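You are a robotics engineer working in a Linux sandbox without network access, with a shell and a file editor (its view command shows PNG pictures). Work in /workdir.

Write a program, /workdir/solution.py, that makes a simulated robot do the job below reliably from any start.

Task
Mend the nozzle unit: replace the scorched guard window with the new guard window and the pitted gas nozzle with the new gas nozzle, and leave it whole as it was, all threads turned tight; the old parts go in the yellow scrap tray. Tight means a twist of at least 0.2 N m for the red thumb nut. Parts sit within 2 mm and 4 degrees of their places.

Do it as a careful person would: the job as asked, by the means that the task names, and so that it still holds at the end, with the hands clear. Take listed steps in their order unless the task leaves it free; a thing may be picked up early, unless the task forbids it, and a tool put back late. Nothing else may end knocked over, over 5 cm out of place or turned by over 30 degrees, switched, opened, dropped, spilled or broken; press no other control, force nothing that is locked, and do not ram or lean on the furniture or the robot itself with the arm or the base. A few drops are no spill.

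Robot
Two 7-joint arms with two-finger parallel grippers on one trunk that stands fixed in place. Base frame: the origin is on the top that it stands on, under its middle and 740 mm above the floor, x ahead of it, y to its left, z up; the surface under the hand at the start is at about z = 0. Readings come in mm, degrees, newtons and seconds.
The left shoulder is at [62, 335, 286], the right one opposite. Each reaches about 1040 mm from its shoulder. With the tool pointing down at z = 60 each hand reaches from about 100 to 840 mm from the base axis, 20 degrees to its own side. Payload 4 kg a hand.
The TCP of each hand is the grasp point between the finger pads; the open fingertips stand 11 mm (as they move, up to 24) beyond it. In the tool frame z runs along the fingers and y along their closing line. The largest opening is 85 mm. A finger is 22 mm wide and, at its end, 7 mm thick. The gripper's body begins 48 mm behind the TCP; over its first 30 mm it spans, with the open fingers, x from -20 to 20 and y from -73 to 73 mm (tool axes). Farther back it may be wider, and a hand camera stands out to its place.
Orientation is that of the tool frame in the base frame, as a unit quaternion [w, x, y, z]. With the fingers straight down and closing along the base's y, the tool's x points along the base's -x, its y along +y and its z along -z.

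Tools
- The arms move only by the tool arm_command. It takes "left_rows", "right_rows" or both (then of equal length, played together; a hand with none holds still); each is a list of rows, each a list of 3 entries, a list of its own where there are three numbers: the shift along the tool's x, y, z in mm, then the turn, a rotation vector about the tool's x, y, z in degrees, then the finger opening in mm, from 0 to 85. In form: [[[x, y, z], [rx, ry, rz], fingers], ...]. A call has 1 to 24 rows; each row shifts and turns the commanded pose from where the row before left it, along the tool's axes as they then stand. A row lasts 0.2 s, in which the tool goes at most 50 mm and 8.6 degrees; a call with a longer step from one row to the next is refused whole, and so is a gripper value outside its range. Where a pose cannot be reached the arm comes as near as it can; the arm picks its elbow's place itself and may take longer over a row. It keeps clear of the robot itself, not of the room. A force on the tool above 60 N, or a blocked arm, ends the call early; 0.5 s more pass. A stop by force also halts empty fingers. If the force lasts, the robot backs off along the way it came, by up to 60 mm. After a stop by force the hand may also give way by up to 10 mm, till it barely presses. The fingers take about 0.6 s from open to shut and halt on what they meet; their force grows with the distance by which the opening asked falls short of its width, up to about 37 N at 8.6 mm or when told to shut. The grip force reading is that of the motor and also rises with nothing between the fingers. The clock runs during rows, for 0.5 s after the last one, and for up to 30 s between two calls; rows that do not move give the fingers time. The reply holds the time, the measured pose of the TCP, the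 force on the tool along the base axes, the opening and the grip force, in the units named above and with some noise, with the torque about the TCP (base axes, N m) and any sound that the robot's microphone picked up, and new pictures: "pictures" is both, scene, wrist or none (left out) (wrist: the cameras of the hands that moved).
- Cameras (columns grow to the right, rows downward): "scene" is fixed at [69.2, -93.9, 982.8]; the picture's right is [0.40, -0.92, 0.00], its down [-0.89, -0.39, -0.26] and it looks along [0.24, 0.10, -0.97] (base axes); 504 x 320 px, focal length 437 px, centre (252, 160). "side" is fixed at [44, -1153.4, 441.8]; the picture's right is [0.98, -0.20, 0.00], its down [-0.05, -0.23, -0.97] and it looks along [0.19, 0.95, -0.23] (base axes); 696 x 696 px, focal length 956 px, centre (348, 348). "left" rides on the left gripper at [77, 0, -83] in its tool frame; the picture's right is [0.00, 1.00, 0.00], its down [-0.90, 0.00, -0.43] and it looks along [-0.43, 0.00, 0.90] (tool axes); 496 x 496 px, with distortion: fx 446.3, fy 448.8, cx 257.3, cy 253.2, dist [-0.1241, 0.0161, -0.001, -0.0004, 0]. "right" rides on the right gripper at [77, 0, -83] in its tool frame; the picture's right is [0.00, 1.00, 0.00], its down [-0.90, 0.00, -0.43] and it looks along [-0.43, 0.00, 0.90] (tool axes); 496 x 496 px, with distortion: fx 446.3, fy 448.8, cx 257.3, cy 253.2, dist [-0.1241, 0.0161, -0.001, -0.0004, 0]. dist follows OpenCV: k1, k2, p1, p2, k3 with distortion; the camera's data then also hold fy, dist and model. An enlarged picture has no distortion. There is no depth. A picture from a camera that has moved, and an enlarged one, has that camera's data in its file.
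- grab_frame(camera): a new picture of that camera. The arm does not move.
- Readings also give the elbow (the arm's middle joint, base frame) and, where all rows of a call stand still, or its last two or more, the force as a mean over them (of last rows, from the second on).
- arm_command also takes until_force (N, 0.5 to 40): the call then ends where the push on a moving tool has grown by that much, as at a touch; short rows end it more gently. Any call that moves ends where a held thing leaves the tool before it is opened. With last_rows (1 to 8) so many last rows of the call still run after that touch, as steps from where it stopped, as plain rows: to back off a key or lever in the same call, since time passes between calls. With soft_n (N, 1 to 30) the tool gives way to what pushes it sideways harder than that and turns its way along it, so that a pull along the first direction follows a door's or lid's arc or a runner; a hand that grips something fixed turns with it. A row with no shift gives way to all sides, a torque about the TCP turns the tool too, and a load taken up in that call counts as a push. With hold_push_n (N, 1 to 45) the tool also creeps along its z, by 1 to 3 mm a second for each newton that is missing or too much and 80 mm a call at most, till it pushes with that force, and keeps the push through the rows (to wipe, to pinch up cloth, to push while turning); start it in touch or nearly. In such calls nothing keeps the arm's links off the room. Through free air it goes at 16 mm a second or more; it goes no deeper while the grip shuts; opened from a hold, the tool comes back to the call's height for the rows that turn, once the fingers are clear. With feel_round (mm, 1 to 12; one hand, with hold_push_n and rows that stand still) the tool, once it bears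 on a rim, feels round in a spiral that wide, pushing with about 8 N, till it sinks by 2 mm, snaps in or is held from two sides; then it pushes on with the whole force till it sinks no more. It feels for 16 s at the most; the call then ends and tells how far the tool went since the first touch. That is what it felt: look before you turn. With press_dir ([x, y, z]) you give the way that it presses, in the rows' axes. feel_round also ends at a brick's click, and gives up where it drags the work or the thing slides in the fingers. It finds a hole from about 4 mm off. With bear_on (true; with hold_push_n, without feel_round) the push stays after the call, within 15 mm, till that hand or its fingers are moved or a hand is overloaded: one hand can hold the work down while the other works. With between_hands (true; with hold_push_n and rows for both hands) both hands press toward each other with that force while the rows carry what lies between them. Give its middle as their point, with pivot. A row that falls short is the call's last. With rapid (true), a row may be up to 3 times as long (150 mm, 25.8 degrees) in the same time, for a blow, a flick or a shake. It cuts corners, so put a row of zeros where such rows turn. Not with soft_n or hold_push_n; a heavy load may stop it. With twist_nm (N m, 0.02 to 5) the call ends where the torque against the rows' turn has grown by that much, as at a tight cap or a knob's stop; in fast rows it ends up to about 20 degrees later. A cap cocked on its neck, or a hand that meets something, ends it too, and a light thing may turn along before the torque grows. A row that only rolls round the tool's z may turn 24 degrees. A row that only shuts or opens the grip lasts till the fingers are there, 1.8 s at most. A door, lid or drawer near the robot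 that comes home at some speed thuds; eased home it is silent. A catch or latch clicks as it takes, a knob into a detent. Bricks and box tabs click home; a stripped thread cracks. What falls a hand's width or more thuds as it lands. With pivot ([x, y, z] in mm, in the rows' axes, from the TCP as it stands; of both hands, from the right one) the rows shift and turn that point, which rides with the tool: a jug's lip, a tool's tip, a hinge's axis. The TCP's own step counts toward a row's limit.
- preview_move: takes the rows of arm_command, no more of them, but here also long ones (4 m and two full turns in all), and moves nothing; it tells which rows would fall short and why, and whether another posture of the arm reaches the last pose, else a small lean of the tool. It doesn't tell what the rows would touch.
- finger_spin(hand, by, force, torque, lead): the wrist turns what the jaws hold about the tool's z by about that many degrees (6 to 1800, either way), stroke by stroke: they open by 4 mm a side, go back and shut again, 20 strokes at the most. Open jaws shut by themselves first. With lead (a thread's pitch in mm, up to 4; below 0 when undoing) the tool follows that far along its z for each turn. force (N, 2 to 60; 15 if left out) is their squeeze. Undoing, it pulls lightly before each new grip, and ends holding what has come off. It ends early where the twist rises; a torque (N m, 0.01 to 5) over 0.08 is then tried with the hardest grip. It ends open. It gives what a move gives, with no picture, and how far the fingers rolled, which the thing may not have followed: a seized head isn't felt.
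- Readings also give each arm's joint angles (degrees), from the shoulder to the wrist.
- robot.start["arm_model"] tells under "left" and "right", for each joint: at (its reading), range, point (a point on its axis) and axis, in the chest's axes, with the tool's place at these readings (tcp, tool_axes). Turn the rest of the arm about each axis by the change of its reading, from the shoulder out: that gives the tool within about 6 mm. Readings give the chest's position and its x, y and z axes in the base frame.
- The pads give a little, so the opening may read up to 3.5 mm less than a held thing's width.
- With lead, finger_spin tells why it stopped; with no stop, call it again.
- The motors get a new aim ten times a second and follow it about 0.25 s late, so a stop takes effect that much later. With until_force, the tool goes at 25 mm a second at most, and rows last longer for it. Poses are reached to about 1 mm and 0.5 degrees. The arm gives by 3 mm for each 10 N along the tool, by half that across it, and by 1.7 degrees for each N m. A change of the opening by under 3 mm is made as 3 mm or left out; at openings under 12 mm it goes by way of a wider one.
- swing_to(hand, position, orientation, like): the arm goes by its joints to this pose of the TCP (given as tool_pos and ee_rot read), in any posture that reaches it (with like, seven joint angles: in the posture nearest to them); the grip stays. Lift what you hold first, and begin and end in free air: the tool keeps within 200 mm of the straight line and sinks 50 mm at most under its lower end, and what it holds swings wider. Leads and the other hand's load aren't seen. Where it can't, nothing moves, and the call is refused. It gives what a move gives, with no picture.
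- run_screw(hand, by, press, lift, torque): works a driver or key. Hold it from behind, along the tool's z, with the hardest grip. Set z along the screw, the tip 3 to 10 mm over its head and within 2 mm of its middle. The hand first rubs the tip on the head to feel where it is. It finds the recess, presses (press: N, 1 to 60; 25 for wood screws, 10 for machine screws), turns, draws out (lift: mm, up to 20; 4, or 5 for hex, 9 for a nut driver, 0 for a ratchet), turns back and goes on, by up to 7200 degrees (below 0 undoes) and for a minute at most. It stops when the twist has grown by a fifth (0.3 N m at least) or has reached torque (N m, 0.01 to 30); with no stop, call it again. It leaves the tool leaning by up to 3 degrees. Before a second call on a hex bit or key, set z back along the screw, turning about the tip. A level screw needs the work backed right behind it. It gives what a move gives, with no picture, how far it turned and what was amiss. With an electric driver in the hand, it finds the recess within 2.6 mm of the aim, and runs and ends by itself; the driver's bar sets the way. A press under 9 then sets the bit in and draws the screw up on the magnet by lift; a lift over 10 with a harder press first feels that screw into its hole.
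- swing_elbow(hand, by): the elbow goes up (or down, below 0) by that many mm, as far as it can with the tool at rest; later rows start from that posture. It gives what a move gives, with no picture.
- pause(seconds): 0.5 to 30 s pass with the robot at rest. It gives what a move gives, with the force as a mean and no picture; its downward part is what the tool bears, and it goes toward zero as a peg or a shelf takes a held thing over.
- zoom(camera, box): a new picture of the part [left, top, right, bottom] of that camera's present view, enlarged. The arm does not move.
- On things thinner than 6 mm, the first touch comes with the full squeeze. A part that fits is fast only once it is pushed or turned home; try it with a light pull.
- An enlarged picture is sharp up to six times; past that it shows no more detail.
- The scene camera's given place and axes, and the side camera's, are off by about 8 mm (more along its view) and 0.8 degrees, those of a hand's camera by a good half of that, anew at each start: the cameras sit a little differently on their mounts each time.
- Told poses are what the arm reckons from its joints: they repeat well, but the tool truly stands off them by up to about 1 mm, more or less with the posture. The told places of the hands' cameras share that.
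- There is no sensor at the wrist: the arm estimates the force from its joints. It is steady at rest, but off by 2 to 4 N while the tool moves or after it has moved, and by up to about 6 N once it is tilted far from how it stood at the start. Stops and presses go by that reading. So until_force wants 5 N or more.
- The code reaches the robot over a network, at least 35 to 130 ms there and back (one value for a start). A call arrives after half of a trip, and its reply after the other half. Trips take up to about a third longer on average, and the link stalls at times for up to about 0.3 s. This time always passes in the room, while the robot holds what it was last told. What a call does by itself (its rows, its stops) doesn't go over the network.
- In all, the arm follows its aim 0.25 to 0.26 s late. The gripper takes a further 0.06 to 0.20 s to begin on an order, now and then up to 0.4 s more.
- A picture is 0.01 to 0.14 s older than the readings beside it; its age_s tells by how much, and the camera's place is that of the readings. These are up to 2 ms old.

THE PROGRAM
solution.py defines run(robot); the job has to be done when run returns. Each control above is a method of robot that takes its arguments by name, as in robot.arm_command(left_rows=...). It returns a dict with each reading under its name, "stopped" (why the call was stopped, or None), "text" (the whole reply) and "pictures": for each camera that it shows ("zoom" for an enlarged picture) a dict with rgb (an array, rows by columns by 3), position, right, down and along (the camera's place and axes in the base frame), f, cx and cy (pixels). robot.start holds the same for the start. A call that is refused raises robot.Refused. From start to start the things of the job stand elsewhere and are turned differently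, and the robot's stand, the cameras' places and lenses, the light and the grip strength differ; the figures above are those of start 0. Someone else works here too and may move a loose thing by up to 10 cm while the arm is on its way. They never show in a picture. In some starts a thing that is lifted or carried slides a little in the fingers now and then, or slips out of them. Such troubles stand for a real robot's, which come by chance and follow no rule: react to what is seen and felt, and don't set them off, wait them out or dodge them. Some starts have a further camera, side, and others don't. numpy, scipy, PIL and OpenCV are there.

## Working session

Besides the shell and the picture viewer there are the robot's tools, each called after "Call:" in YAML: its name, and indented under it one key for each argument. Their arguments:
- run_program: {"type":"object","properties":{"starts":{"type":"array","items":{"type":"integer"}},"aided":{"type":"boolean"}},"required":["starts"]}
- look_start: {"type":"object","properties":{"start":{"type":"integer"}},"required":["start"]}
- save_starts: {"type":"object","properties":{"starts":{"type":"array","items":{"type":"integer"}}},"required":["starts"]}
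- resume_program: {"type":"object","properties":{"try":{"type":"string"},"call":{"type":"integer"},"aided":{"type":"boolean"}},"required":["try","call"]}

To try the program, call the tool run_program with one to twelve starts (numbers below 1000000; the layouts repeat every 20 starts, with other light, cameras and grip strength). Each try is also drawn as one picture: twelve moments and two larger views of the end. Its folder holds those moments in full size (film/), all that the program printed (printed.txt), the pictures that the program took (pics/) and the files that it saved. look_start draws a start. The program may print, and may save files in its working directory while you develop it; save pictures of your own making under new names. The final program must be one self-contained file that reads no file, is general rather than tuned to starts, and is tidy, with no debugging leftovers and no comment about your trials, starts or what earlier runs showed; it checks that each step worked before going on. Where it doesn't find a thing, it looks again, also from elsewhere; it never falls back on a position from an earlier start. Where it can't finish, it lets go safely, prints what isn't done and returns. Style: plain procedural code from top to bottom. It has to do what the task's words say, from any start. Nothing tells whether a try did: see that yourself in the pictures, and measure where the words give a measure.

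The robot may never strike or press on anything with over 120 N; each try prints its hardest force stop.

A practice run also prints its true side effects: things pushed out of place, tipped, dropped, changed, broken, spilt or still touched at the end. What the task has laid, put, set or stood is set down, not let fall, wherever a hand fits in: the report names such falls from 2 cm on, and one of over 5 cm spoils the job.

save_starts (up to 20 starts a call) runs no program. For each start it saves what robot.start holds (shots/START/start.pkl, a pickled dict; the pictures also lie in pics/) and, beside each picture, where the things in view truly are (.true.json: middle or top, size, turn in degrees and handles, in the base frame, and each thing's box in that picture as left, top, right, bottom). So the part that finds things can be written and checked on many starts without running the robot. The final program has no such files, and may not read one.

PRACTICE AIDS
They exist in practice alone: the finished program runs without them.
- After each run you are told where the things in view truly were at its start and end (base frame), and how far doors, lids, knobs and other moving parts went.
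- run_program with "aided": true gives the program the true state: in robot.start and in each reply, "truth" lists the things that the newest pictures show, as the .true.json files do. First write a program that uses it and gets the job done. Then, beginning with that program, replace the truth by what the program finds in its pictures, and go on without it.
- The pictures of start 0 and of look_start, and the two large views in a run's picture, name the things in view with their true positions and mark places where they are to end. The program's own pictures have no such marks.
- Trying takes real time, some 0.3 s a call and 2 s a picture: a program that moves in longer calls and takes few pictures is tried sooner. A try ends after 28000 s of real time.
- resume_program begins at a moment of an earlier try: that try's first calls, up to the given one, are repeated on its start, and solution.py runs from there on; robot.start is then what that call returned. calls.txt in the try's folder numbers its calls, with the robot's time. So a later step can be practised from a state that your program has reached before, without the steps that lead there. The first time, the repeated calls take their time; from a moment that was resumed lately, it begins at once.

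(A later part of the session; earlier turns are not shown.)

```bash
    def arm_command(s,left_rows=None,right_rows=None,until_force=None,**k):
        h='left' if left_rows else 'right'; rows=left_rows or right_rows; s.calls+=1; s.t+=0.7; stop=None
        assert len(rows)<=24
        for p,r,o in rows:
            assert np.linalg.norm(p)<=50 and (np.linalg.norm(r)<=8.6 or (r[0]==0==r[1] and abs(r[2])<=24)),(p,r)
            D=pose(*p); D[:3,:3]=Rotation.from_rotvec(r,degrees=True).as_matrix(); s.T[h]=s.T[h]@D; s.t+=0.2
            d,b,ro=posture(h,s.T[h][None])
            if not(250<d[0]<730 and b[0]<116 and abs(ro[0])<172): print('     !! reach',h,s.T[h][:3,3],d,b,ro)
        T=s.T[h]; j=list(s.r[h+'_joint angles']); j[6]=posture(h,T[None])[2][0]*(1 if h=='right' else -1)
        s.r=dict(s.r); s.r.update({h+'_tool_pos':T[:3,3].copy(),h+'_ee_rot':np.roll(Rotation.from_matrix(T[:3,:3]).as_quat(),1),h+'_joint angles':j,h+'_opening':max(o,W[0]),h+'_wrist_torque':[0,0,.3]})
        return s.r
W=[26]
def look(): now['robot'].pics+=1; return dict(tool=tool_pose())
def still_there(n,s): look(); return True
def measure_held(s): return True
def remeasure_unit(s): pass
def back_in_seat(s,n): del places[n]; seated.append(n); return True
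def on_thread():
    C[0]+=1; return now['held'] is not None or C[0]%4!=0
C=[0]
_ap=approach
def approach(name,hand,grip):
    W[0]=GRIPS[kind(name)][0]-1; C[0]=0; r=_ap(name,hand,grip); T=tool_pose(); e=Rotation.from_matrix(T[:3,:3]).as_euler('ZYX',degrees=True)
    OUT.append(f"{name[:5]}{name[-3:]} {hand[0].upper()} {e[0]:.0f}/{e[1]:.0f}"); return r
_lg=let_go
def let_go():
    n=now['held']; T=tool_pose(); _lg()
    OUT[-1]+=f">{places[n][0,3]:.0f},{places[n][1,3]:.0f} {yaw_of(T):.0f}"
def calibrate(hand,g):
    use(hand); views,costs=views_of(hand,[*g[:2,3],70],225); rolls=posture(hand,views)[2]
    for roll in sorted((-115, 0, 115), key=lambda roll: roll * (1 if hand == "left" else -1)):
        k=np.argmin(np.abs(rolls-roll)+1e3*np.isinf(costs)); travel(views[k])
        if abs(rolls[k]-roll)>15: print('   calib roll',hand,roll,rolls[k])
    return True
def look_at_scene():
    park(); p=now['robot'].start['pictures']['scene']; return make_shot(p,camera_pose(p))
def spot_unit(*a): t=TR['nozzle retainer']; return pose(*t['centre'][:2],yaw=t['yaw'])
_spot=spot
def spot(shot,name,*a):
    if name=='tray' and name in places: return True
    t=TR.get({'leaflet':'nozzle unit leaflet','tray':'yellow scrap tray','new window':'new guard window','new nozzle':'new gas nozzle'}[name])
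    if t is None: return _spot(shot,name,*a)
    places[name]=pose(*t['centre'][:2],yaw=t['yaw'])@(pose(0,-29.5,132.5,roll=63) if name=='leaflet' else pose()); return True
import builtins
def print(*a):
    if not str(a[0]).startswith('done'): builtins.print(*a)
for i in map(int,sys.argv[1:]):
    st=pickle.load(open(f'/workdir/shots/{i}/start.pkl','rb')); TR={}; OUT=[]
    for f in sorted(glob.glob(f'/workdir/shots/{i}/pics/*.true.json')):
        for t in json.load(open(f))['things']:
            if 'centre' in t: TR[t['name']]=t
    now.clear(); arms.clear(); places.clear(); seated.clear(); r=R(st); t0=time.time(); run(r)
    print(i,f't={r.t:.0f} calls={r.calls} pics={r.pics} cpu={time.time()-t0:.0f}',' | '.join(OUT))
E
python3 dev/fake.py 0 3 16
```

```text
stopped: the first nut could not be put where it belongs
not done: first nut to unit, second nut to unit
0 t=439 calls=236 pics=75 cpu=7 firstnut R -82/0>185,105 160 | seconnut R -91/0>260,105 140 | retainer R 90/0>160,205 30 | old nzle L -60/0>277,-199 -98 | blockock L -90/0>135,-145 -120 | old wdow L -120/0>257,-259 -118 | new wdow L -126/0>285,-20 -120 | blockock L -120/0>285,-20 -90 | new nzle L -88/0>285,-20 -80 | retainer R 30/0>285,-20 90 | firstnut R 90/0>185,105 90 | firstnut R 100/0>185,105 100 | firstnut R 140/0>185,105 140 | firstnut R 50/0>185,105 50 | firstnut R 50/0>185,105 50
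stopped: the first nut could not be put where it belongs
not done: first nut to unit, second nut to unit
3 t=431 calls=233 pics=75 cpu=9 firstnut R -99/0>470,-140 40 | seconnut R -106/0>570,-115 80 | retainer R 0/0>395,-215 -30 | old nzle R -30/0>704,-85 -25 | blockock R 0/0>570,-190 0 | old wdow R 0/-15>766,-101 5 | new wdow R -5/0>470,-15 -0 | blockock R -0/-0>470,-15 -0 | new nzle R 52/-0>470,-15 50 | retainer R -30/-0>470,-15 0 | firstnut R 0/-0>470,-140 -0 | firstnut R -10/0>470,-140 -10 | firstnut R -50/0>470,-140 -50 | firstnut R -80/0>470,-140 -60 | firstnut L -50/-0>420,-140 -50
stopped: the first nut could not be put where it belongs
not done: first nut to unit, second nut to unit
16 t=496 calls=243 pics=75 cpu=10 firstnut R -84/0>235,30 140 | seconnut R -98/0>235,130 160 | retainer L -90/0>60,-145 -150 | old nzle L -130/-15>207,-385 -76 | blockock L -90/-0>210,-270 -0 | old wdow R 80/15>223,-447 -66 | new wdow R -2/15>235,-120 80 | blockock L -0/-0>235,-120 -90 | new nzle R 83/-0>235,-120 80 | retainer L -150/-0>235,-120 -90 | firstnut L -50/-0>110,-120 -50 | firstnut L -80/-0>110,-120 -80 | firstnut L -140/0>110,-120 -140 | firstnut L -180/-0>110,-120 -180 | firstnut L -180/-0>110,-120 -180
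```

```bash
cd /workdir && ls dev dev/p && wc -l dev/p/*.py && cat dev/p/a_head.py dev/p/b_shapes.py
```

```text
dev:
a.png
b.png
build.py
cal.pkl
e1.py
e2.py
e3.py
e4.py
e5.py
fake.py
lib0.py
lib1.py
mk.py
mont.py
p
scenes0.png
scenes1.png
summ.py
t1.py
t2.py
t2b.py
t2c.py
t3.py
t4.py
t5.py
view.py

dev/p:
a_head.py
b_shapes.py
c_vision.py
d_world.py
e_motion.py
f_job.py
   51 dev/p/a_head.py
  116 dev/p/b_shapes.py
  172 dev/p/c_vision.py
  109 dev/p/d_world.py
  332 dev/p/e_motion.py
  435 dev/p/f_job.py
 1215 total
"""Mend the nozzle unit: new guard window, new gas nozzle, old ones into the scrap tray.

Lengths are in mm, angles in degrees, poses are 4 x 4 matrices in the base frame.
Things are found by colour, measured by fitting their edges in the hand cameras,
and moved with whichever hand reaches them with room to spare.
"""
import cv2
import numpy as np
from scipy.optimize import least_squares
from scipy.spatial.transform import Rotation


# ---------------------------------------------------------------- poses

def pose(x=0.0, y=0.0, z=0.0, yaw=0.0, pitch=0.0, roll=0.0):
    """A shift, then turns about z, y and x."""
    (cz, cy, cx), (sz, sy, sx) = (f(np.radians([yaw, pitch, roll])) for f in (np.cos, np.sin))
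    return np.array([[cz * cy, cz * sy * sx - sz * cx, cz * sy * cx + sz * sx, x],
                     [sz * cy, sz * sy * sx + cz * cx, sz * sy * cx - cz * sx, y],
                     [-sy, cy * sx, cy * cx, z],
                     [0.0, 0.0, 0.0, 1.0]])


inv = np.linalg.inv


def apply(T, points):
    """Points moved by one pose, or by each of a stack of poses."""
    return points @ np.swapaxes(T[..., :3, :3], -1, -2) + T[..., None, :3, 3]


def wrap(angle):
    return (angle + 180.0) % 360.0 - 180.0


def yaw_of(T):
    return np.degrees(np.arctan2(T[..., 1, 0], T[..., 0, 0]))


def angle_between(a, b):
    return np.degrees(np.arccos(np.clip(np.sum(a * b, axis=-1), -1.0, 1.0)))


def unit_length(v):
    return v / (np.linalg.norm(v, axis=-1, keepdims=True) + 1e-9)


def distance(A, B):
    return np.linalg.norm(A[:3, 3] - B[:3, 3])


# ---------------------------------------------------------------- shapes

def prism(z0, z1, r, r_top=None, size=None, at=(0, 0), hole=False, rims="tb"):
    """A cylinder, a cone or, with size, a box with corner radius r; rims names its sharp edges."""
    half = (0.0, 0.0) if size is None else (size[0] / 2 - r, size[1] / 2 - r)
    return dict(z=(z0, z1), r=(r, r if r_top is None else r_top), half=half, at=at,
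                hole=hole, rims=rims)


def box(x0, x1, y0, y1, z0, z1, rims=""):
    return prism(z0, z1, 0.5, size=(abs(x1 - x0), abs(y1 - y0)),
                 at=((x0 + x1) / 2, (y0 + y1) / 2), rims=rims)


STUDS = ((-52, 0), (52, 0))
STUD_TOP = 106.0
SHAPES = {
    "nut": [prism(0, 5, 8, rims="b"), prism(5, 16, 13.5), prism(0, 16, 4.3, hole=True, rims="t")],
    "window": [prism(0, 14, 21), prism(0, 14, 17, hole=True, rims="t")],
    "nozzle": [prism(0, 6, 17), prism(6, 26, 13, rims="b"), prism(26, 48, 13, 6.5, rims="t"),
               prism(0, 48, 4.3, hole=True, rims="t")],
    "retainer": [prism(0, 6, 14, size=(132, 54)), prism(0, 6, 14, hole=True)]
                + [prism(0, 6, 4.8, at=at, hole=True, rims="t") for at in STUDS],
    "block": [prism(0, 26, 14, size=(132, 54)), prism(20, 26, 17.9, hole=True, rims="t"),
              prism(0, 20, 10.8, hole=True, rims="t")]
             + [prism(0, 26, 4.8, at=at, hole=True, rims="t") for at in STUDS],
    "stand": [prism(0, 6, 0.5, size=(130, 96), rims="t"), prism(6, 56, 30, rims=""),
              prism(54, 66, 14, size=(132, 54)), prism(62, 66, 21.8, hole=True, rims="t")]
             + [prism(66, STUD_TOP, 4, at=at, rims="") for at in STUDS],
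    "tray": [prism(0, 30, 9, 12, size=(144, 124)), prism(4, 30, 9, size=(144, 124), hole=True, rims="t")],
    "leaflet": [prism(0, 2, 0.5, size=(420, 297), rims="t")],
}

# Bounds on log(red / green), log(blue / green) and log brightness, all relative to the table top.
COLOURS = {
    "table": ((-0.05, -0.07, -0.9), (0.05, 0.06, 0.6)),
    "red": ((0.6, -0.3, -9.0), (9.0, 0.5, 9.0)),
    "blue": ((-9.0, 0.38, -9.0), (-0.3, 9.0, 9.0)),
    "white": ((-0.14, 0.065, -1.0), (0.04, 0.25, 9.0)),
    "copper": ((0.2, -0.7, -1.25), (0.85, -0.05, 9.0)),
    "brass": ((-0.12, -1.2, -1.0), (0.24, -0.1, 9.0)),
    "yellow": ((-0.05, -9.0, -9.0), (0.33, -0.3, 9.0)),
    "burnt": ((0.04, -9.0, -9.0), (0.55, 0.14, -0.75)),
    "brown": ((0.06, -9.0, -9.0), (0.5, 0.08, -0.45)),
}


def fingertip(opening):
    """How far the fingertips stand beyond the TCP."""
    return 24.2 - 57.15 * (1 - np.sqrt(1 - ((opening / 2 - 6) / 57.15) ** 2))


def hand_shape(opening):
    tip, y = fingertip(opening), opening / 2
    shape = [box(-11, 11, s * y, s * (y + 7), tip - 38, tip) for s in (-1, 1)]
    shape += [box(-11, 11, s * (y + 7), s * (y + 14), tip - 38, tip - 6) for s in (-1, 1)]
    shape += [box(-18, 18, s * y, s * (y + 33), tip - 62, tip - 38) for s in (-1, 1)]
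    return shape + [box(-20, 20, -73, 73, -85, -48), prism(-340, -60, 48, rims=""),
                    box(55, 102, -18, 18, -115, -68), box(-64, -40, -18, 18, -122, -78),
                    box(40, 87, -47, 47, -162, -133)]


def outline(part, level, step):
    """Evenly spaced points round the lower (0) or upper (1) rim of a prism."""
    turn = np.radians(np.repeat([0, 90, 180, 270], 10) + np.tile(np.linspace(0, 90, 10), 4))
    corners = np.repeat([[1, 1], [-1, 1], [-1, -1], [1, -1]], 10, axis=0) * part["half"]
    line = part["at"] + corners + part["r"][level] * np.c_[np.cos(turn), np.sin(turn)]
    line = np.vstack([line, line[:1]])
    along = np.r_[0, np.cumsum(np.linalg.norm(np.diff(line, axis=0), axis=1))]
    s = np.linspace(0, along[-1], max(16, int(along[-1] / step)), endpoint=False)
    return np.c_[np.interp(s, along, line[:, 0]), np.interp(s, along, line[:, 1]),
                 np.full(len(s), float(part["z"][level]))]


def inside(shape, points, skin=0.0):
    """Which points lie in the shape, deeper than skin."""
    solid = np.zeros(points.shape[:-1], bool)
    for part in shape:
        (z0, z1), (r0, r1) = part["z"], part["r"]
        depth = -skin if part["hole"] else skin
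        layer = (points[..., 2] > z0 + min(depth, 0)) & (points[..., 2] < z1 - min(depth, 0))
        p = points[layer]
        out = np.maximum(np.abs(p[:, :2] - part["at"]) - part["half"], 0)
        layer[layer] = np.hypot(*out.T) < r0 + (r1 - r0) * (p[:, 2] - z0) / (z1 - z0) - depth
        solid = solid & ~layer if part["hole"] else solid | layer
    return solid


def filling(shape, count):
    """Up to count points strewn through the shape."""
    rims = np.vstack([outline(part, level, 10) for part in shape for level in (0, 1)])
    points = np.random.default_rng(0).uniform(rims.min(axis=0), rims.max(axis=0), (8 * count, 3))
    return points[inside(shape, points)][:count]


def sharp_edges(shape, eye, step):
    """Points and directions along a shape's rims, and along its outline as seen from eye."""
    points, directions = [], []
    for part in shape:
        for level in (0, 1):
            if "bt"[level] in part["rims"]:
                rim = outline(part, level, step)
                points.append(rim)
                directions.append(np.roll(rim, -1, axis=0) - np.roll(rim, 1, axis=0))
        (z0, z1), (r0, r1) = part["z"], part["r"]
        towards = eye[:2] - part["at"]
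        cosine = (r0 + (r1 - r0) * (eye[2] - z0) / (z1 - z0)) / (np.hypot(*towards) + 1e-6)
        if part["rims"] and not part["hole"] and not any(part["half"]) and abs(cosine) < 1:
            for turn in np.arctan2(towards[1], towards[0]) + np.array([-1, 1]) * np.arccos(cosine):
                ends = np.c_[part["at"] + np.outer([r0, r1], [np.cos(turn), np.sin(turn)]), [z0, z1]]
                share = np.linspace(0.1, 0.9, max(2, int((z1 - z0) / step)))[:, None]
                points.append(ends[0] + share * (ends[1] - ends[0]))
                directions.append(np.repeat([ends[1] - ends[0]], len(share), axis=0))
    return np.vstack(points), unit_length(np.vstack(directions))
```

```bash
cd /workdir && cat dev/p/c_vision.py dev/p/d_world.py
```

```text
# ---------------------------------------------------------------- pictures

def camera_pose(picture):
    T = pose(*picture["position"])
    T[:3, :3] = Rotation.from_matrix(np.c_[picture["right"], picture["down"], picture["along"]]).as_matrix()
    return T


def make_shot(picture, T):
    """A picture taken from pose T, with the maps that the searches and fits work on."""
    rgb = picture["rgb"].astype(np.float32)
    soft = cv2.GaussianBlur(np.log(rgb + 30), (0, 0), 0.8)
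    gx, gy = (cv2.Sobel(soft, -1, dx, 1 - dx) / 8 for dx in (1, 0))
    energy = (gx * gx + gy * gy).sum(axis=2)
    faint = float(np.clip(3 * np.sqrt(np.median(energy)), 0.02, 0.04))
    grain = np.dstack([(gx * gx - gy * gy).sum(axis=2), 2 * (gx * gy).sum(axis=2)])
    grain = cv2.GaussianBlur(grain / (energy[..., None] + 4 * faint ** 2), (0, 0), 1.0)
    red, green, blue = np.moveaxis(np.log(cv2.GaussianBlur(rgb, (0, 0), 0.8) + 12), 2, 0)
    tint = np.dstack([red - green, blue - green, (red + green + blue) / 3])
    beige = tint[cv2.inRange(tint, (-0.1, -0.3, 4.4), (0.16, -0.07, 5.6)) > 0]
    table = np.median(beige, axis=0) if len(beige) > 2000 else np.float32([0.04, -0.14, 5.15])
    return dict(T=T, f=np.array([picture["f"], picture.get("fy", picture["f"])]),
                c=np.array([picture["cx"], picture["cy"]]), dist=picture.get("dist", np.zeros(5)),
                size=np.array(rgb.shape[1::-1]), soft=soft, faint=faint, grain=grain,
                tint=tint - table, fingers=[])


def project(shot, points):
    q = (points - shot["T"][:3, 3]) @ shot["T"][:3, :3]
    x, y = (np.clip(q[..., k] / np.maximum(q[..., 2], 1e-3), -1.2, 1.2) for k in (0, 1))
    k1, k2, p1, p2, k3 = shot["dist"]
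    r2 = x * x + y * y
    gain = 1 + r2 * (k1 + r2 * (k2 + r2 * k3))
    return shot["c"] + shot["f"] * np.stack([x * gain + 2 * p1 * x * y + p2 * (r2 + 2 * x * x),
                                             y * gain + 2 * p2 * x * y + p1 * (r2 + 2 * y * y)], axis=-1)


def in_picture(shot, uv):
    return np.all((uv > 4) & (uv < shot["size"] - 5), axis=-1)


def pixels(image, uv):
    index = np.rint(uv).astype(int)
    return image[np.clip(index[..., 1], 0, image.shape[0] - 1), np.clip(index[..., 0], 0, image.shape[1] - 1)]


def in_sight(shot, points, bodies):
    """Which points the camera sees past the bodies, a list of (shape, pose)."""
    seen = in_picture(shot, project(shot, points))
    rays = shot["T"][:3, 3] - points[seen]
    steps = np.r_[0.7, 1.5, np.arange(3.0, 60, 2.5), np.arange(60.0, 280, 5)]
    steps = np.minimum(steps, np.linalg.norm(rays, axis=1)[:, None] - 40)
    samples = points[seen, None] + unit_length(rays)[:, None] * steps[..., None]
    hidden = np.zeros(len(rays), bool)
    for shape, T in bodies:
        hidden |= inside(shape, apply(inv(T), samples), skin=0.1).any(axis=1)
    seen[seen] = ~hidden
    return seen


def visible_edges(shot, bodies, others):
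    """The points on the bodies' edges that are in sight, and their normals in the picture."""
    eye = shot["T"][:3, 3]
    points, directions = [], []
    for shape, T in bodies:
        step = np.clip(np.linalg.norm(eye - T[:3, 3]) / 70, 1.5, 5)
        p, d = sharp_edges(shape, apply(inv(T), eye[None])[0], step)
        points.append(apply(T, p))
        directions.append(d @ T[:3, :3].T)
    points, directions = np.vstack(points), np.vstack(directions)
    seen = in_sight(shot, points, bodies + others)
    points, directions = points[seen], directions[seen]
    along = unit_length(project(shot, points + 0.2 * directions) - project(shot, points))
    return points, along[:, ::-1] * [1, -1]


def edge_scores(shot, points, normals, moves):
    """How well the edge points lie on like-running picture edges after each of the moves."""
    doubled = np.c_[normals[:, 0] ** 2 - normals[:, 1] ** 2, 2 * normals[:, 0] * normals[:, 1]]
    grain = pixels(shot["grain"], project(shot, apply(moves, points)))
    return (grain * doubled).sum(axis=-1).mean(axis=-1)


def edge_offsets(shot, uv, normals, reach):
    """Pixels along each normal to the nearest clear edge, and that edge's weight."""
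    s = np.arange(-reach - 1.0, reach + 1.01, 0.5)
    grid = (uv[:, None] + normals[:, None] * s[:, None]).astype(np.float32)
    profile = cv2.remap(shot["soft"], grid, None, cv2.INTER_LINEAR, borderMode=cv2.BORDER_REPLICATE)
    slope = np.linalg.norm(profile[:, 2:] - profile[:, :-2], axis=2)
    before, here, after, s = slope[:, :-2], slope[:, 1:-1], slope[:, 2:], s[2:-2]
    merit = np.sqrt(here) * ((here >= before) & (here > after)) * np.exp(-(s / reach) ** 2)
    best = np.arange(len(uv)), merit.argmax(axis=1)
    shift = 0.25 * (after - before)[best] / np.maximum((2 * here - before - after)[best], 1e-6)
    weight = np.clip(here[best] / shot["faint"] - 0.5, 0, 1) * (merit[best] > 0)
    return s[best[1]] + np.clip(shift, -0.25, 0.25), weight


def fit_edges(shot, bodies, others, frame, spans, play):
    """The rigid move that lays the bodies' edges on the picture's, and the share of them that fit.

    Moves are x, y, z, yaw, pitch, roll in frame. They are tried on a grid within
    spans first, then refined; play is how far each is likely to be off."""
    points, normals = visible_edges(shot, bodies, others)
    if len(points) < 25:
        return np.eye(4), 0.0
    back = inv(frame)
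    uv = project(shot, points)
    nudges = np.array([frame @ pose(*row) @ back for row in 0.01 * np.eye(6)])
    shifts = (project(shot, apply(nudges, points)) - uv) / 0.01
    steps = 2.5 / (np.sqrt(((shifts * normals).sum(axis=2) ** 2).mean(axis=1) * 2) + 1e-6)
    axes = [np.linspace(-span, span, 2 * int(np.ceil(span / step)) + 1) for span, step in zip(spans, steps)]
    grid = np.stack(np.meshgrid(*axes), axis=-1).reshape(-1, 6)
    moves = np.tile(np.eye(4), (len(grid), 1, 1))
    moves[:, :3, :3] = Rotation.from_euler("ZYX", grid[:, 3:], degrees=True).as_matrix()
    moves[:, :3, 3] = grid[:, :3]
    few = slice(None, None, 1 + len(points) // 200)
    scores = np.concatenate([edge_scores(shot, points[few], normals[few], frame @ moves[k:k + 2000] @ back)
                             for k in range(0, len(moves), 2000)])
    x = grid[np.argmax(scores - 0.02 * ((grid / (np.array(spans) + 1e-6)) ** 2).sum(axis=1))]
    stiffness = 9.0 / np.maximum(play, 1e-3) ** 2
    for reach in (4, 3, 2.5, 2.5):
        move = frame @ pose(*x) @ back
        if reach != 2.5:
            points, normals = visible_edges(shot, [(shape, move @ T) for shape, T in bodies], others)
            if len(points) < 25:
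                return np.eye(4), 0.0
            points = apply(inv(move), points)
        uv = project(shot, apply(move, points))
        offset, weight = edge_offsets(shot, uv, normals, reach)
        nudges = np.array([frame @ pose(*(x + row)) @ back for row in 0.01 * np.eye(6)])
        J = ((project(shot, apply(nudges, points)) - uv) * normals).sum(axis=2).T / 0.01
        change = np.zeros(6)
        for _ in range(5):
            w = weight / (1 + ((offset - J @ change) / (0.3 * reach)) ** 2) ** 2
            change = np.linalg.solve(J.T * w @ J + np.diag(stiffness), J.T * w @ offset - stiffness * x)
        x = x + change
    return frame @ pose(*x) @ back, float(np.mean(weight * (np.abs(offset - J @ change) < 1.5)))


def colour_map(shot, colour):
    return (cv2.inRange(shot["tint"], *COLOURS[colour]) > 0).astype(np.float32)


def colour_hits(shot, shape, colour, rest, yaws, centre, radius, others):
    """The poses, turned from rest and within radius of centre, that best cover the colour, with scores."""
    unknown = np.ones(shot["size"][::-1], np.uint8)
    unknown[1:-1, 1:-1] = 0
    for other, T in others:
        for part in other:
            rims = apply(T, np.vstack([outline(part, level, 20) for level in (0, 1)]))
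            if not part["hole"]:
                cv2.fillConvexPoly(unknown, cv2.convexHull(project(shot, rims).astype(np.int32)), 1)
    match = colour_map(shot, colour) * (1 - unknown)
    step = np.clip(shape[0]["half"][0] / 15 + 2.5, 2.5, 12)
    span = np.arange(-radius, radius + step, step)
    grid = np.stack(np.meshgrid(centre[0] + span, centre[1] + span, [0.0]), axis=-1)[:, :, 0]
    body = apply(rest, filling(shape, 120))
    ring = apply(rest, outline(dict(shape[0], r=np.add(shape[0]["r"], 1.5 * step)), 1, 2.5 * step))
    spots = grid[cv2.blur(pixels(match, project(shot, grid + body.mean(axis=0))), (11, 11)) > 0.1]
    scores = np.zeros((len(spots), len(yaws)))
    for k, yaw in enumerate(yaws):
        for points, evidence in ((body, match + 0.4 * unknown), (ring, -0.8 * match - 0.15 * unknown)):
            uv = project(shot, apply(pose(yaw=yaw), points) + spots[:, None])
            scores[:, k] += pixels(evidence, uv).mean(axis=1)
    hits = []
    while len(hits) < 12 and scores.size and scores.max() > 0.25:
        best, k = np.unravel_index(scores.argmax(), scores.shape)
        hits.append((pose(*spots[best], yaw=yaws[k]) @ rest, scores[best, k]))
        scores[np.linalg.norm(spots - spots[best], axis=1) < 5 * step] = 0
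    return hits


# ---------------------------------------------------------------- what is known

COLOUR_OF = {"old window": "brown", "new window": "brass", "old nozzle": "burnt", "new nozzle": "copper",
             "block": "blue", "retainer": "white", "first nut": "red", "second nut": "red",
             "tray": "yellow", "leaflet": "white"}
SEATS = {"stand": pose(), "old window": pose(z=62), "new window": pose(z=62), "block": pose(z=66),
         "old nozzle": pose(z=86), "new nozzle": pose(z=86), "retainer": pose(z=92),
         "first nut": pose(*STUDS[0], 98), "second nut": pose(*STUDS[1], 98)}
ROUND = ("nut", "window", "nozzle")
TRAY_FLOOR = 4.0

now = {}        # the robot, its last reply, the working hand, what that holds and how
arms = {}       # for each hand: shoulder, opening asked, camera mount, where it sees the unit
places = {}     # poses of the things that stand free
seated = []     # the parts that make up the unit at present


def kind(name):
    return name.split()[-1]


def where(name):
    if name in seated:
        return arms[now["hand"]]["unit"] @ SEATS[name]
    if name == now["held"]:
        return tool_pose() @ now["in hand"]
    return places[name]


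def bodies(names):
    return [(SHAPES[kind(name)], where(name)) for name in names]


def all_but(*names):
    return bodies(name for name in seated + list(places) + [now["held"]] if name and name not in names)


def in_tray(T):
    return "tray" in places and bool(np.all(np.abs((inv(places["tray"]) @ T)[:2, 3]) < (66, 56)))


def measure(shot, name, T, frame, spans, play):
    """The thing's pose near T and how well it fits the picture; (None, 0) if it isn't there."""
    shape, others = SHAPES[kind(name)], all_but(name) + shot["fingers"]
    move, fit = fit_edges(shot, [(shape, T)], others, frame, spans, play)
    points = apply(move @ T, filling(shape, 150))
    points = points[in_sight(shot, points, others)]
    colour = pixels(colour_map(shot, COLOUR_OF[name]), project(shot, points)).sum() / max(len(points), 25)
    return (move @ T, fit + colour) if fit > 0.45 and colour > 0.4 else (None, 0)


def measure_standing(shot, name, T, span):
    """Measures a thing that stands within span of T."""
    turn = 0 if kind(name) in ROUND else 1
    return measure(shot, name, T, pose(*T[:3, 3]), (span, span, 0, 5 * turn, 0, 0), (20, 20, 0, 10 * turn, 0, 0))


def spot(shot, name, centre, radius, support="table"):
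    """Searches a picture for a thing on the table or in the tray, and notes its place."""
    rest, yaws = pose(z=TRAY_FLOOR if support == "tray" else 0), np.arange(-90.0, 90.0, 7.5)
    if name == "leaflet":
        rest, yaws = pose(z=132.5, roll=63), yaw_of(where("stand")) + np.r_[-32:33:4, 148:213:4]
    elif kind(name) in ROUND:
        yaws = [0.0]
    elif name in places:
        yaws += yaw_of(places[name])
    hits = colour_hits(shot, SHAPES[kind(name)], COLOUR_OF[name], rest, yaws, centre, radius,
                       all_but(name, support) + shot["fingers"])
    best, best_merit = None, 0.0
    for T, score in [hit for hit in hits if support == "table" or in_tray(hit[0])][:4]:
        T, fit = measure_standing(shot, name, T, dict(leaflet=24, tray=8).get(name, 5))
        if T is not None and fit + 2 * score > best_merit:
            best, best_merit = T, fit + 2 * score
    if best is not None:
        places[name] = best
    return best is not None


def whole_unit(T):
    names = ("stand", "block", "old nozzle", "retainer", "first nut", "second nut")
    return [(SHAPES[kind(name)], T @ SEATS[name]) for name in names]


def spot_unit(shot, centre, radius):
    """The pose in which a picture shows the whole unit, told by its pair of red nuts, or None."""
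    hits = colour_hits(shot, SHAPES["nut"], "red", pose(z=98), [0.0], centre, radius, shot["fingers"])
    nuts = [T for T, score in hits if score > 0.5]
    best, best_fit = None, 0.45
    for k, A in enumerate(nuts):
        for B in nuts[:k]:
            if abs(distance(A, B) - 104) < 12:
                dx, dy = B[:2, 3] - A[:2, 3]
                T = pose(*(A + B)[:2, 3] / 2, yaw=np.degrees(np.arctan2(dy, dx)))
                move, fit = fit_edges(shot, whole_unit(T), shot["fingers"], T @ pose(z=98),
                                      (8, 8, 14, 3, 0, 0), (10, 10, 15, 5, 1, 1))
                if fit > best_fit:
                    best, best_fit = move @ T, fit
    return best


def remeasure_unit(shot):
    """Corrects the unit's place, as the working hand reckons it, if enough of it shows."""
    frame = where("stand")
    move, fit = fit_edges(shot, bodies(seated), all_but(*seated) + shot["fingers"], frame,
                          (1.5, 1.5, 0, 0, 0, 0), (0.8, 0.8, 0, 0.3, 0, 0))
    if fit > 0.5:
        arms[now["hand"]]["unit"] = move @ frame
```

```bash
cd /workdir && cat dev/p/e_motion.py
```

```text
# ---------------------------------------------------------------- room and reach

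CELL, MAP_ORIGIN, MAP_SIZE = 2.0, np.array([-200.0, -850.0]), (850, 600)
POST = [prism(0, 60, 50), box(-95, 88, -28, 28, 0, 115), box(-200, 15, -22, 22, 0, 900)]
ARM_BASE = [prism(0, 900, 56)]
UPPER_ARM, FOREARM, WRIST_TO_TCP = 420.0, 314.0, 310.0


def cells(points):
    return (points[..., :2] - MAP_ORIGIN) / CELL


def height_map(*without):
    """The height of all that stands on the table, the robot's own post and arm bases included."""
    heights = np.zeros(MAP_SIZE, np.float32)
    fixed = [(POST, pose())] + [(ARM_BASE, pose(*arm["shoulder"][:2])) for arm in arms.values()]
    for shape, T in fixed + all_but(now["held"], *without):
        layer = np.zeros_like(heights)
        for part in shape:
            rims = apply(T, np.vstack([outline(part, level, 6) for level in (0, 1)]))
            low, high = rims[:, 2].min(), rims[:, 2].max()
            for level in np.arange(low, high, 12 if T[2, 2] < 0.9 else np.inf):
                hull = cv2.convexHull(np.rint(cells(rims[rims[:, 2] >= level])).astype(np.int32))
                if not part["hole"]:
                    cv2.fillConvexPoly(layer, hull, float(min(high, level + 12) if T[2, 2] < 0.9 else high))
                    heights = np.maximum(heights, layer) if shape is not SHAPES["tray"] else heights
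                elif shape is SHAPES["tray"]:
                    cv2.fillConvexPoly(layer, hull, float(low))
        heights = np.maximum(heights, layer)
    return heights


def widened(heights, margin):
    size = 2 * int(round(margin / CELL)) + 1
    return cv2.dilate(heights, cv2.getStructuringElement(cv2.MORPH_ELLIPSE, (size, size)))


def hull_points(shape):
    rims = [outline(part, level, 9) for part in shape for level in (0, 1) if not part["hole"]]
    return np.vstack(rims + [filling(shape, 200)])


def posture(hand, tools):
    """For each tool pose, with the elbow up: the wrist's distance from the shoulder, its bend, its roll."""
    wrist = tools[:, :3, 3] - WRIST_TO_TCP * tools[:, :3, 2] - arms[hand]["shoulder"]
    reach = np.linalg.norm(wrist, axis=1)
    cosine = (reach ** 2 + FOREARM ** 2 - UPPER_ARM ** 2) / (2 * reach * FOREARM)
    slope = np.arcsin(wrist[:, 2] / reach) - np.arccos(np.clip(cosine, -1, 1))
    forearm = np.c_[unit_length(wrist[:, :2]) * np.cos(slope)[:, None], np.sin(slope)]
    hinge = np.cross(forearm, tools[:, :3, 2])
    roll = np.arctan2((hinge * tools[:, :3, 0]).sum(axis=1), -(hinge * tools[:, :3, 1]).sum(axis=1))
    return reach, angle_between(forearm, tools[:, :3, 2]), np.degrees(roll)


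def pose_costs(hand, tools, points, maps):
    """How awkward each tool pose is: infinite where it is out of reach or the points would touch.

    maps are height maps, widened by a narrow, a middling and a wide margin."""
    reach, bend, roll = posture(hand, tools)
    cost = (0.4 * np.maximum(np.abs(roll) - 100, 0) + 2 * np.maximum(28 - bend, 0)
            + 0.4 * np.maximum(reach - 600, 0) + 0.03 * np.abs(roll))
    free = (reach > 262) & (reach < 705) & (bend > 10) & (bend < 110) & (np.abs(roll) < 152)
    placed = apply(tools[free], points)
    touching = [(placed[..., 2] < pixels(heights, cells(placed))).sum(axis=1) for heights in maps]
    cost[free] += np.where(touching[0] > 0, np.inf, 14 * np.sqrt(touching[1]) + 5 * np.sqrt(touching[2]))
    return np.where(free, cost, np.inf)


def margin_maps(*without):
    heights = height_map(*without)
    return [widened(heights, margin) for margin in (2, 8, 18)]


# ---------------------------------------------------------------- moving

def reading(what):
    return now["reply"][now["hand"] + "_" + what]


def tool_pose():
    w, x, y, z = reading("ee_rot")
    T = pose(*reading("tool_pos"))
    T[:3, :3] = Rotation.from_quat([x, y, z, w]).as_matrix()
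    return T


def rows_through(poses):
    rows, last = [], tool_pose()
    for T in poses:
        step, last = inv(last) @ T, T
        turn = Rotation.from_matrix(step[:3, :3]).as_rotvec(degrees=True)
        rows.append([np.round(step[:3, 3], 4).tolist(), np.round(turn, 4).tolist(), arms[now["hand"]]["opening"]])
    return rows


def play(poses, **options):
    """Moves the working hand through the poses, a row each. False if the call was stopped."""
    rows = rows_through(poses)
    for k in range(0, len(rows), 24):
        now["reply"] = now["robot"].arm_command(**{now["hand"] + "_rows": rows[k:k + 24]}, **options)
        if now["reply"]["stopped"]:
            return False
    return True


def straight(start, goal, step):
    """Poses along a straight way, at most step mm and 8 degrees apart."""
    turn = Rotation.from_matrix(start[:3, :3].T @ goal[:3, :3]).as_rotvec(degrees=True)
    count = int(np.ceil(max(distance(start, goal) / step, np.linalg.norm(turn) / 8, 0.01)))
    poses = []
    for share in np.arange(1, count + 1) / count:
        poses.append(pose(*(start + share * (goal - start))[:3, 3]))
        poses[-1][:3, :3] = start[:3, :3] @ Rotation.from_rotvec(share * turn, degrees=True).as_matrix()
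    return poses


def move(goal, step=30, **options):
    return play(straight(tool_pose(), goal, step), **options)


def rise(by, step=30, **options):
    return move(pose(z=by) @ tool_pose(), step, **options)


def set_fingers(opening):
    arms[now["hand"]]["opening"] = opening
    play([tool_pose()])


def way_to(goal):
    """Poses round the shoulder to the goal, each as high as the hand and its load need to pass."""
    arm, ends = arms[now["hand"]], np.array([tool_pose(), goal])
    x, y = (ends[:, :2, 3] - arm["shoulder"][:2]).T
    radius, azimuth = np.hypot(x, y), np.degrees(np.arctan2(y, x))
    angles = Rotation.from_matrix(ends[:, :3, :3]).as_euler("ZYX", degrees=True)
    angles[:, 2] %= 360
    roll_now = reading("joint angles")[6] * (1 if now["hand"] == "right" else -1)
    turn = azimuth[1] - azimuth[0] + posture(now["hand"], ends)[2][1] - roll_now
    angles[1, 0] = angles[0, 0] + turn + wrap(angles[1, 0] - angles[0, 0] - turn)
    ends = np.c_[radius, azimuth, ends[:, 2, 3], angles]
    length = np.hypot(np.ptp(radius), np.radians(np.ptp(azimuth)) * radius.max())
    count = int(np.ceil(max(length / (28 if now["held"] else 42), np.linalg.norm(np.ptp(angles, axis=0)) / 7.8, 1)))
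    way = np.array([pose(*arm["shoulder"][:2], yaw=a) @ pose(r, 0, z, yaw - a, pitch, roll)
                    for r, a, z, yaw, pitch, roll in np.linspace(*ends, count + 1)])
    points = hull_points(hand_shape(max(arm["opening"], reading("opening"))))
    if now["held"]:
        points = np.vstack([points, apply(now["in hand"], hull_points(SHAPES[kind(now["held"])]))])
    placed = apply(way, points)
    ground = np.clip(pixels(widened(height_map(), 18), cells(placed)), now["floor"], None)
    lifts = np.where(ground > 800, 0, ground + 14 - placed[..., 2]).max(axis=1)
    wrists = way[:, :3, 3] - WRIST_TO_TCP * way[:, :3, 2] - arm["shoulder"]
    lifts = np.maximum(lifts, np.sqrt(np.maximum(275 ** 2 - (wrists[:, :2] ** 2).sum(axis=1), 0)) - wrists[:, 2])
    heights = np.pad(way[:, 2, 3] + np.maximum(lifts, 0), 1, mode="edge")
    way[:, 2, 3] = np.maximum.reduce([heights[:-2], heights[1:-1], heights[2:]])
    return list(way) + [goal]


def travel(goal, then=None):
    """Goes to the goal over all that is in the way, if it and the pose then are within reach."""
    way = way_to(goal)
    sample = way[:-2:1 + len(way) // 18] + way[-2:] + ([] if then is None else [then])
    preview = now["robot"].preview_move(**{now["hand"] + "_rows": rows_through(sample)})
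    if "every row is in reach" not in preview["text"]:
        return False
    poses = [tool_pose()]
    for T in way:
        poses += straight(poses[-1], T, 32 if now["held"] else 48)
    if not play(poses[1:]):
        rise(30)
        return False
    return distance(tool_pose(), goal) < 6


def park():
    """Takes the working hand up and out to its own side, clear of the table and the other arm."""
    x, y, _ = arms[now["hand"]]["shoulder"]
    goal = pose(x, y, yaw=72 * np.sign(y)) @ pose(340, 0, 380, -70 * np.sign(y), 0, 180)
    if distance(tool_pose(), goal) > 20 and not travel(goal):
        rise(max(380 - tool_pose()[2, 3], 10))
        now["reply"] = now["robot"].swing_to(hand=now["hand"], position=goal[:3, 3].tolist(),
                                             orientation=np.roll(Rotation.from_matrix(goal[:3, :3]).as_quat(), 1).tolist())
    now["reply"] = now["robot"].swing_elbow(hand=now["hand"], by=300)


def use(hand):
    if hand != now["hand"]:
        park()
        now["hand"] = hand


# ---------------------------------------------------------------- looking

def look():
    """A picture from the working hand's camera, taken at rest."""
    play([tool_pose()], pictures="wrist")
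    arm, picture, tool = arms[now["hand"]], now["reply"]["pictures"][now["hand"]], tool_pose()
    told = arm.setdefault("told mount", inv(tool) @ camera_pose(picture))
    tool[:3, :3] = camera_pose(picture)[:3, :3] @ told[:3, :3].T
    shot = make_shot(picture, tool @ arm.get("mount", told))
    shot.update(tool=tool, fingers=[(hand_shape(max(reading("opening"), 0))[:6], tool)])
    return shot


def look_at_scene():
    park()
    picture = now["robot"].grab_frame(camera="scene")["pictures"]["scene"]
    return make_shot(picture, now["scene shift"] @ camera_pose(picture))


def views_of(hand, point, height):
    """Tool poses from which the hand's camera sees the point from all sides, and their costs."""
    views = np.array([pose(*point[:2], height, yaw) @ pose(x=0.36 * (height - point[2]) - 35, roll=180)
                      for yaw in range(0, 360, 15)])
    return views, pose_costs(hand, views, hull_points(hand_shape(85)), margin_maps())


def look_over(point, height):
    """Takes a hand over the point and looks; None if neither gets there."""
    for hand in sorted(arms, key=lambda hand: hand != now["hand"]):
        views, costs = views_of(hand, point, height)
        if np.isfinite(costs.min()):
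            use(hand)
            costs += 0.2 * np.abs(wrap(yaw_of(views) - yaw_of(tool_pose())))
            if travel(views[costs.argmin()]):
                return look()
    return None


def sweep(centre):
    """Hand camera pictures of the whole table, nearest to centre first, each with the point it shows."""
    points = [np.array([x, y, 0.0]) for x in (190, 400, 610) for y in (-420, -210, 0, 210, 420)]
    for point in sorted(points, key=lambda point: np.linalg.norm(point[:2] - centre)):
        shot = look_over(point, 320)
        if shot is not None:
            yield shot, point


def spot_anywhere(shot, name, centre, radius):
    if spot(shot, name, centre, radius):
        return True
    return name in SEATS and "tray" in places and spot(shot, name, places["tray"][:2, 3], 80, "tray")


def find(name):
    """Looks for a thing where it last was, then with the scene camera, then all over the table."""
    last = places.get(name, where("stand"))[:2, 3]
    if name in places:
        shot = look_over([*last, 0], 240)
        if shot is not None and (back_in_seat(shot, name) or spot_anywhere(shot, name, last, 260)):
            return
    if not spot_anywhere(look_at_scene(), name, last, 520):
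        if not any(spot_anywhere(shot, name, point, 300) for shot, point in sweep(last)):
            raise RuntimeError(f"the {name} is nowhere to be seen")


def back_in_seat(shot, name):
    """Whether the picture shows the part sitting properly in the unit; it is then noted as seated."""
    if name not in SEATS or distance(places[name], where("stand") @ pose(z=90)) > 130:
        return False
    seat = where("stand") @ SEATS[name]
    T, _ = measure(shot, name, seat, seat, (1, 1, 3, 0, 0, 0), (0.6, 0.6, 5, 0.3, 3, 3))
    if T is None or distance(T, seat) > 1.6 or angle_between(T[:3, 2], seat[:3, 2]) > 3:
        return False
    del places[name]
    seated.append(name)
    return True


def calibrate(hand, guess):
    """Looks at the unit from three sides to learn where the hand's camera and the unit really are."""
    use(hand)
    views, costs = views_of(hand, [*guess[:2, 3], 70], 225 if "leaflet" in places else 300)
    rolls = posture(hand, views)[2]
    sightings = []
    for roll in sorted((-115, 0, 115), key=lambda roll: roll * (1 if hand == "left" else -1)):
        if travel(views[np.argmin(np.abs(rolls - roll) + 1e3 * np.isinf(costs))]):
            shot = look()
            T = spot_unit(shot, guess[:2, 3], 110)
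            if T is not None:
                T = fit_edges(shot, whole_unit(T), shot["fingers"], T @ pose(z=98), [0] * 6, (9, 9, 9, 3, 2, 2))[0] @ T
                points = visible_edges(shot, whole_unit(T), shot["fingers"])[0]
                sightings.append((shot, apply(inv(T), points), project(shot, points)))
                guess = pose(*T[:2, 3], yaw=yaw_of(guess) + wrap(2 * (yaw_of(T) - yaw_of(guess))) / 2)
                if abs(wrap(yaw_of(T) - yaw_of(guess))) > 90:
                    sightings[-1][1][:, :2] *= -1

    def misses(x):
        errors = [project(dict(shot, T=shot["T"] @ pose(*x[:6])), apply(guess @ pose(*x[6:8], yaw=x[8]), points)) - uv
                  for shot, points, uv in sightings]
        return np.concatenate([e.ravel() / np.sqrt(len(e)) for e in errors] + [x[:6] / (30, 30, 30, 2, 2, 2)])

    if len(sightings) < 2:
        return False
    x = least_squares(misses, np.zeros(9)).x
    arms[hand].update(mount=arms[hand]["told mount"] @ pose(*x[:6]), unit=guess @ pose(*x[6:8], yaw=x[8]))
    return np.linalg.norm(misses(x)) < 4


def survey():
    """Finds the unit and all the other things, and calibrates both hand cameras on the unit."""
    for hand in ("left", "right"):
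        now["hand"] = hand
        park()
    scene = look_at_scene()
    seen = spot_unit(scene, (400, 0), 500)
    unit = seen
    if unit is None:
        sightings = (spot_unit(shot, point, 300) for shot, point in sweep((300, 0)))
        unit = next((T for T in sightings if T is not None), None)
    if unit is None:
        raise RuntimeError("the nozzle unit is nowhere to be seen")
    unit = pose(*unit[:2, 3], yaw=yaw_of(unit))
    for arm in arms.values():
        arm["unit"] = unit
    seated.extend(["stand", "old window", "block", "old nozzle", "retainer", "first nut", "second nut"])
    if spot(scene, "leaflet", unit[:2, 3], 360):
        now["floor"] = 50
    for hand in ("left", "right"):
        if not (calibrate(hand, unit) or calibrate(hand, arms[hand]["unit"])):
            raise RuntimeError(f"the {hand} hand's camera gives no clear view of the unit")
    if seen is not None:
        now["scene shift"] = pose(*(where("stand") - unit)[:2, 3])
        scene["T"] = now["scene shift"] @ scene["T"]
    for name in ("leaflet", "tray", "new window", "new nozzle"):
        if not spot(scene, name, where("stand")[:2, 3], 360 if name == "leaflet" else 520):
            find(name)
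    now["floor"] = 50
    rows, columns = np.indices(MAP_SIZE)
    uv = project(scene, np.dstack([MAP_ORIGIN + CELL * np.dstack([columns, rows]), 0 * rows]))
    now["bare table"] = (pixels(cv2.medianBlur(colour_map(scene, "table"), 3), uv) > 0) & in_picture(scene, uv)
```

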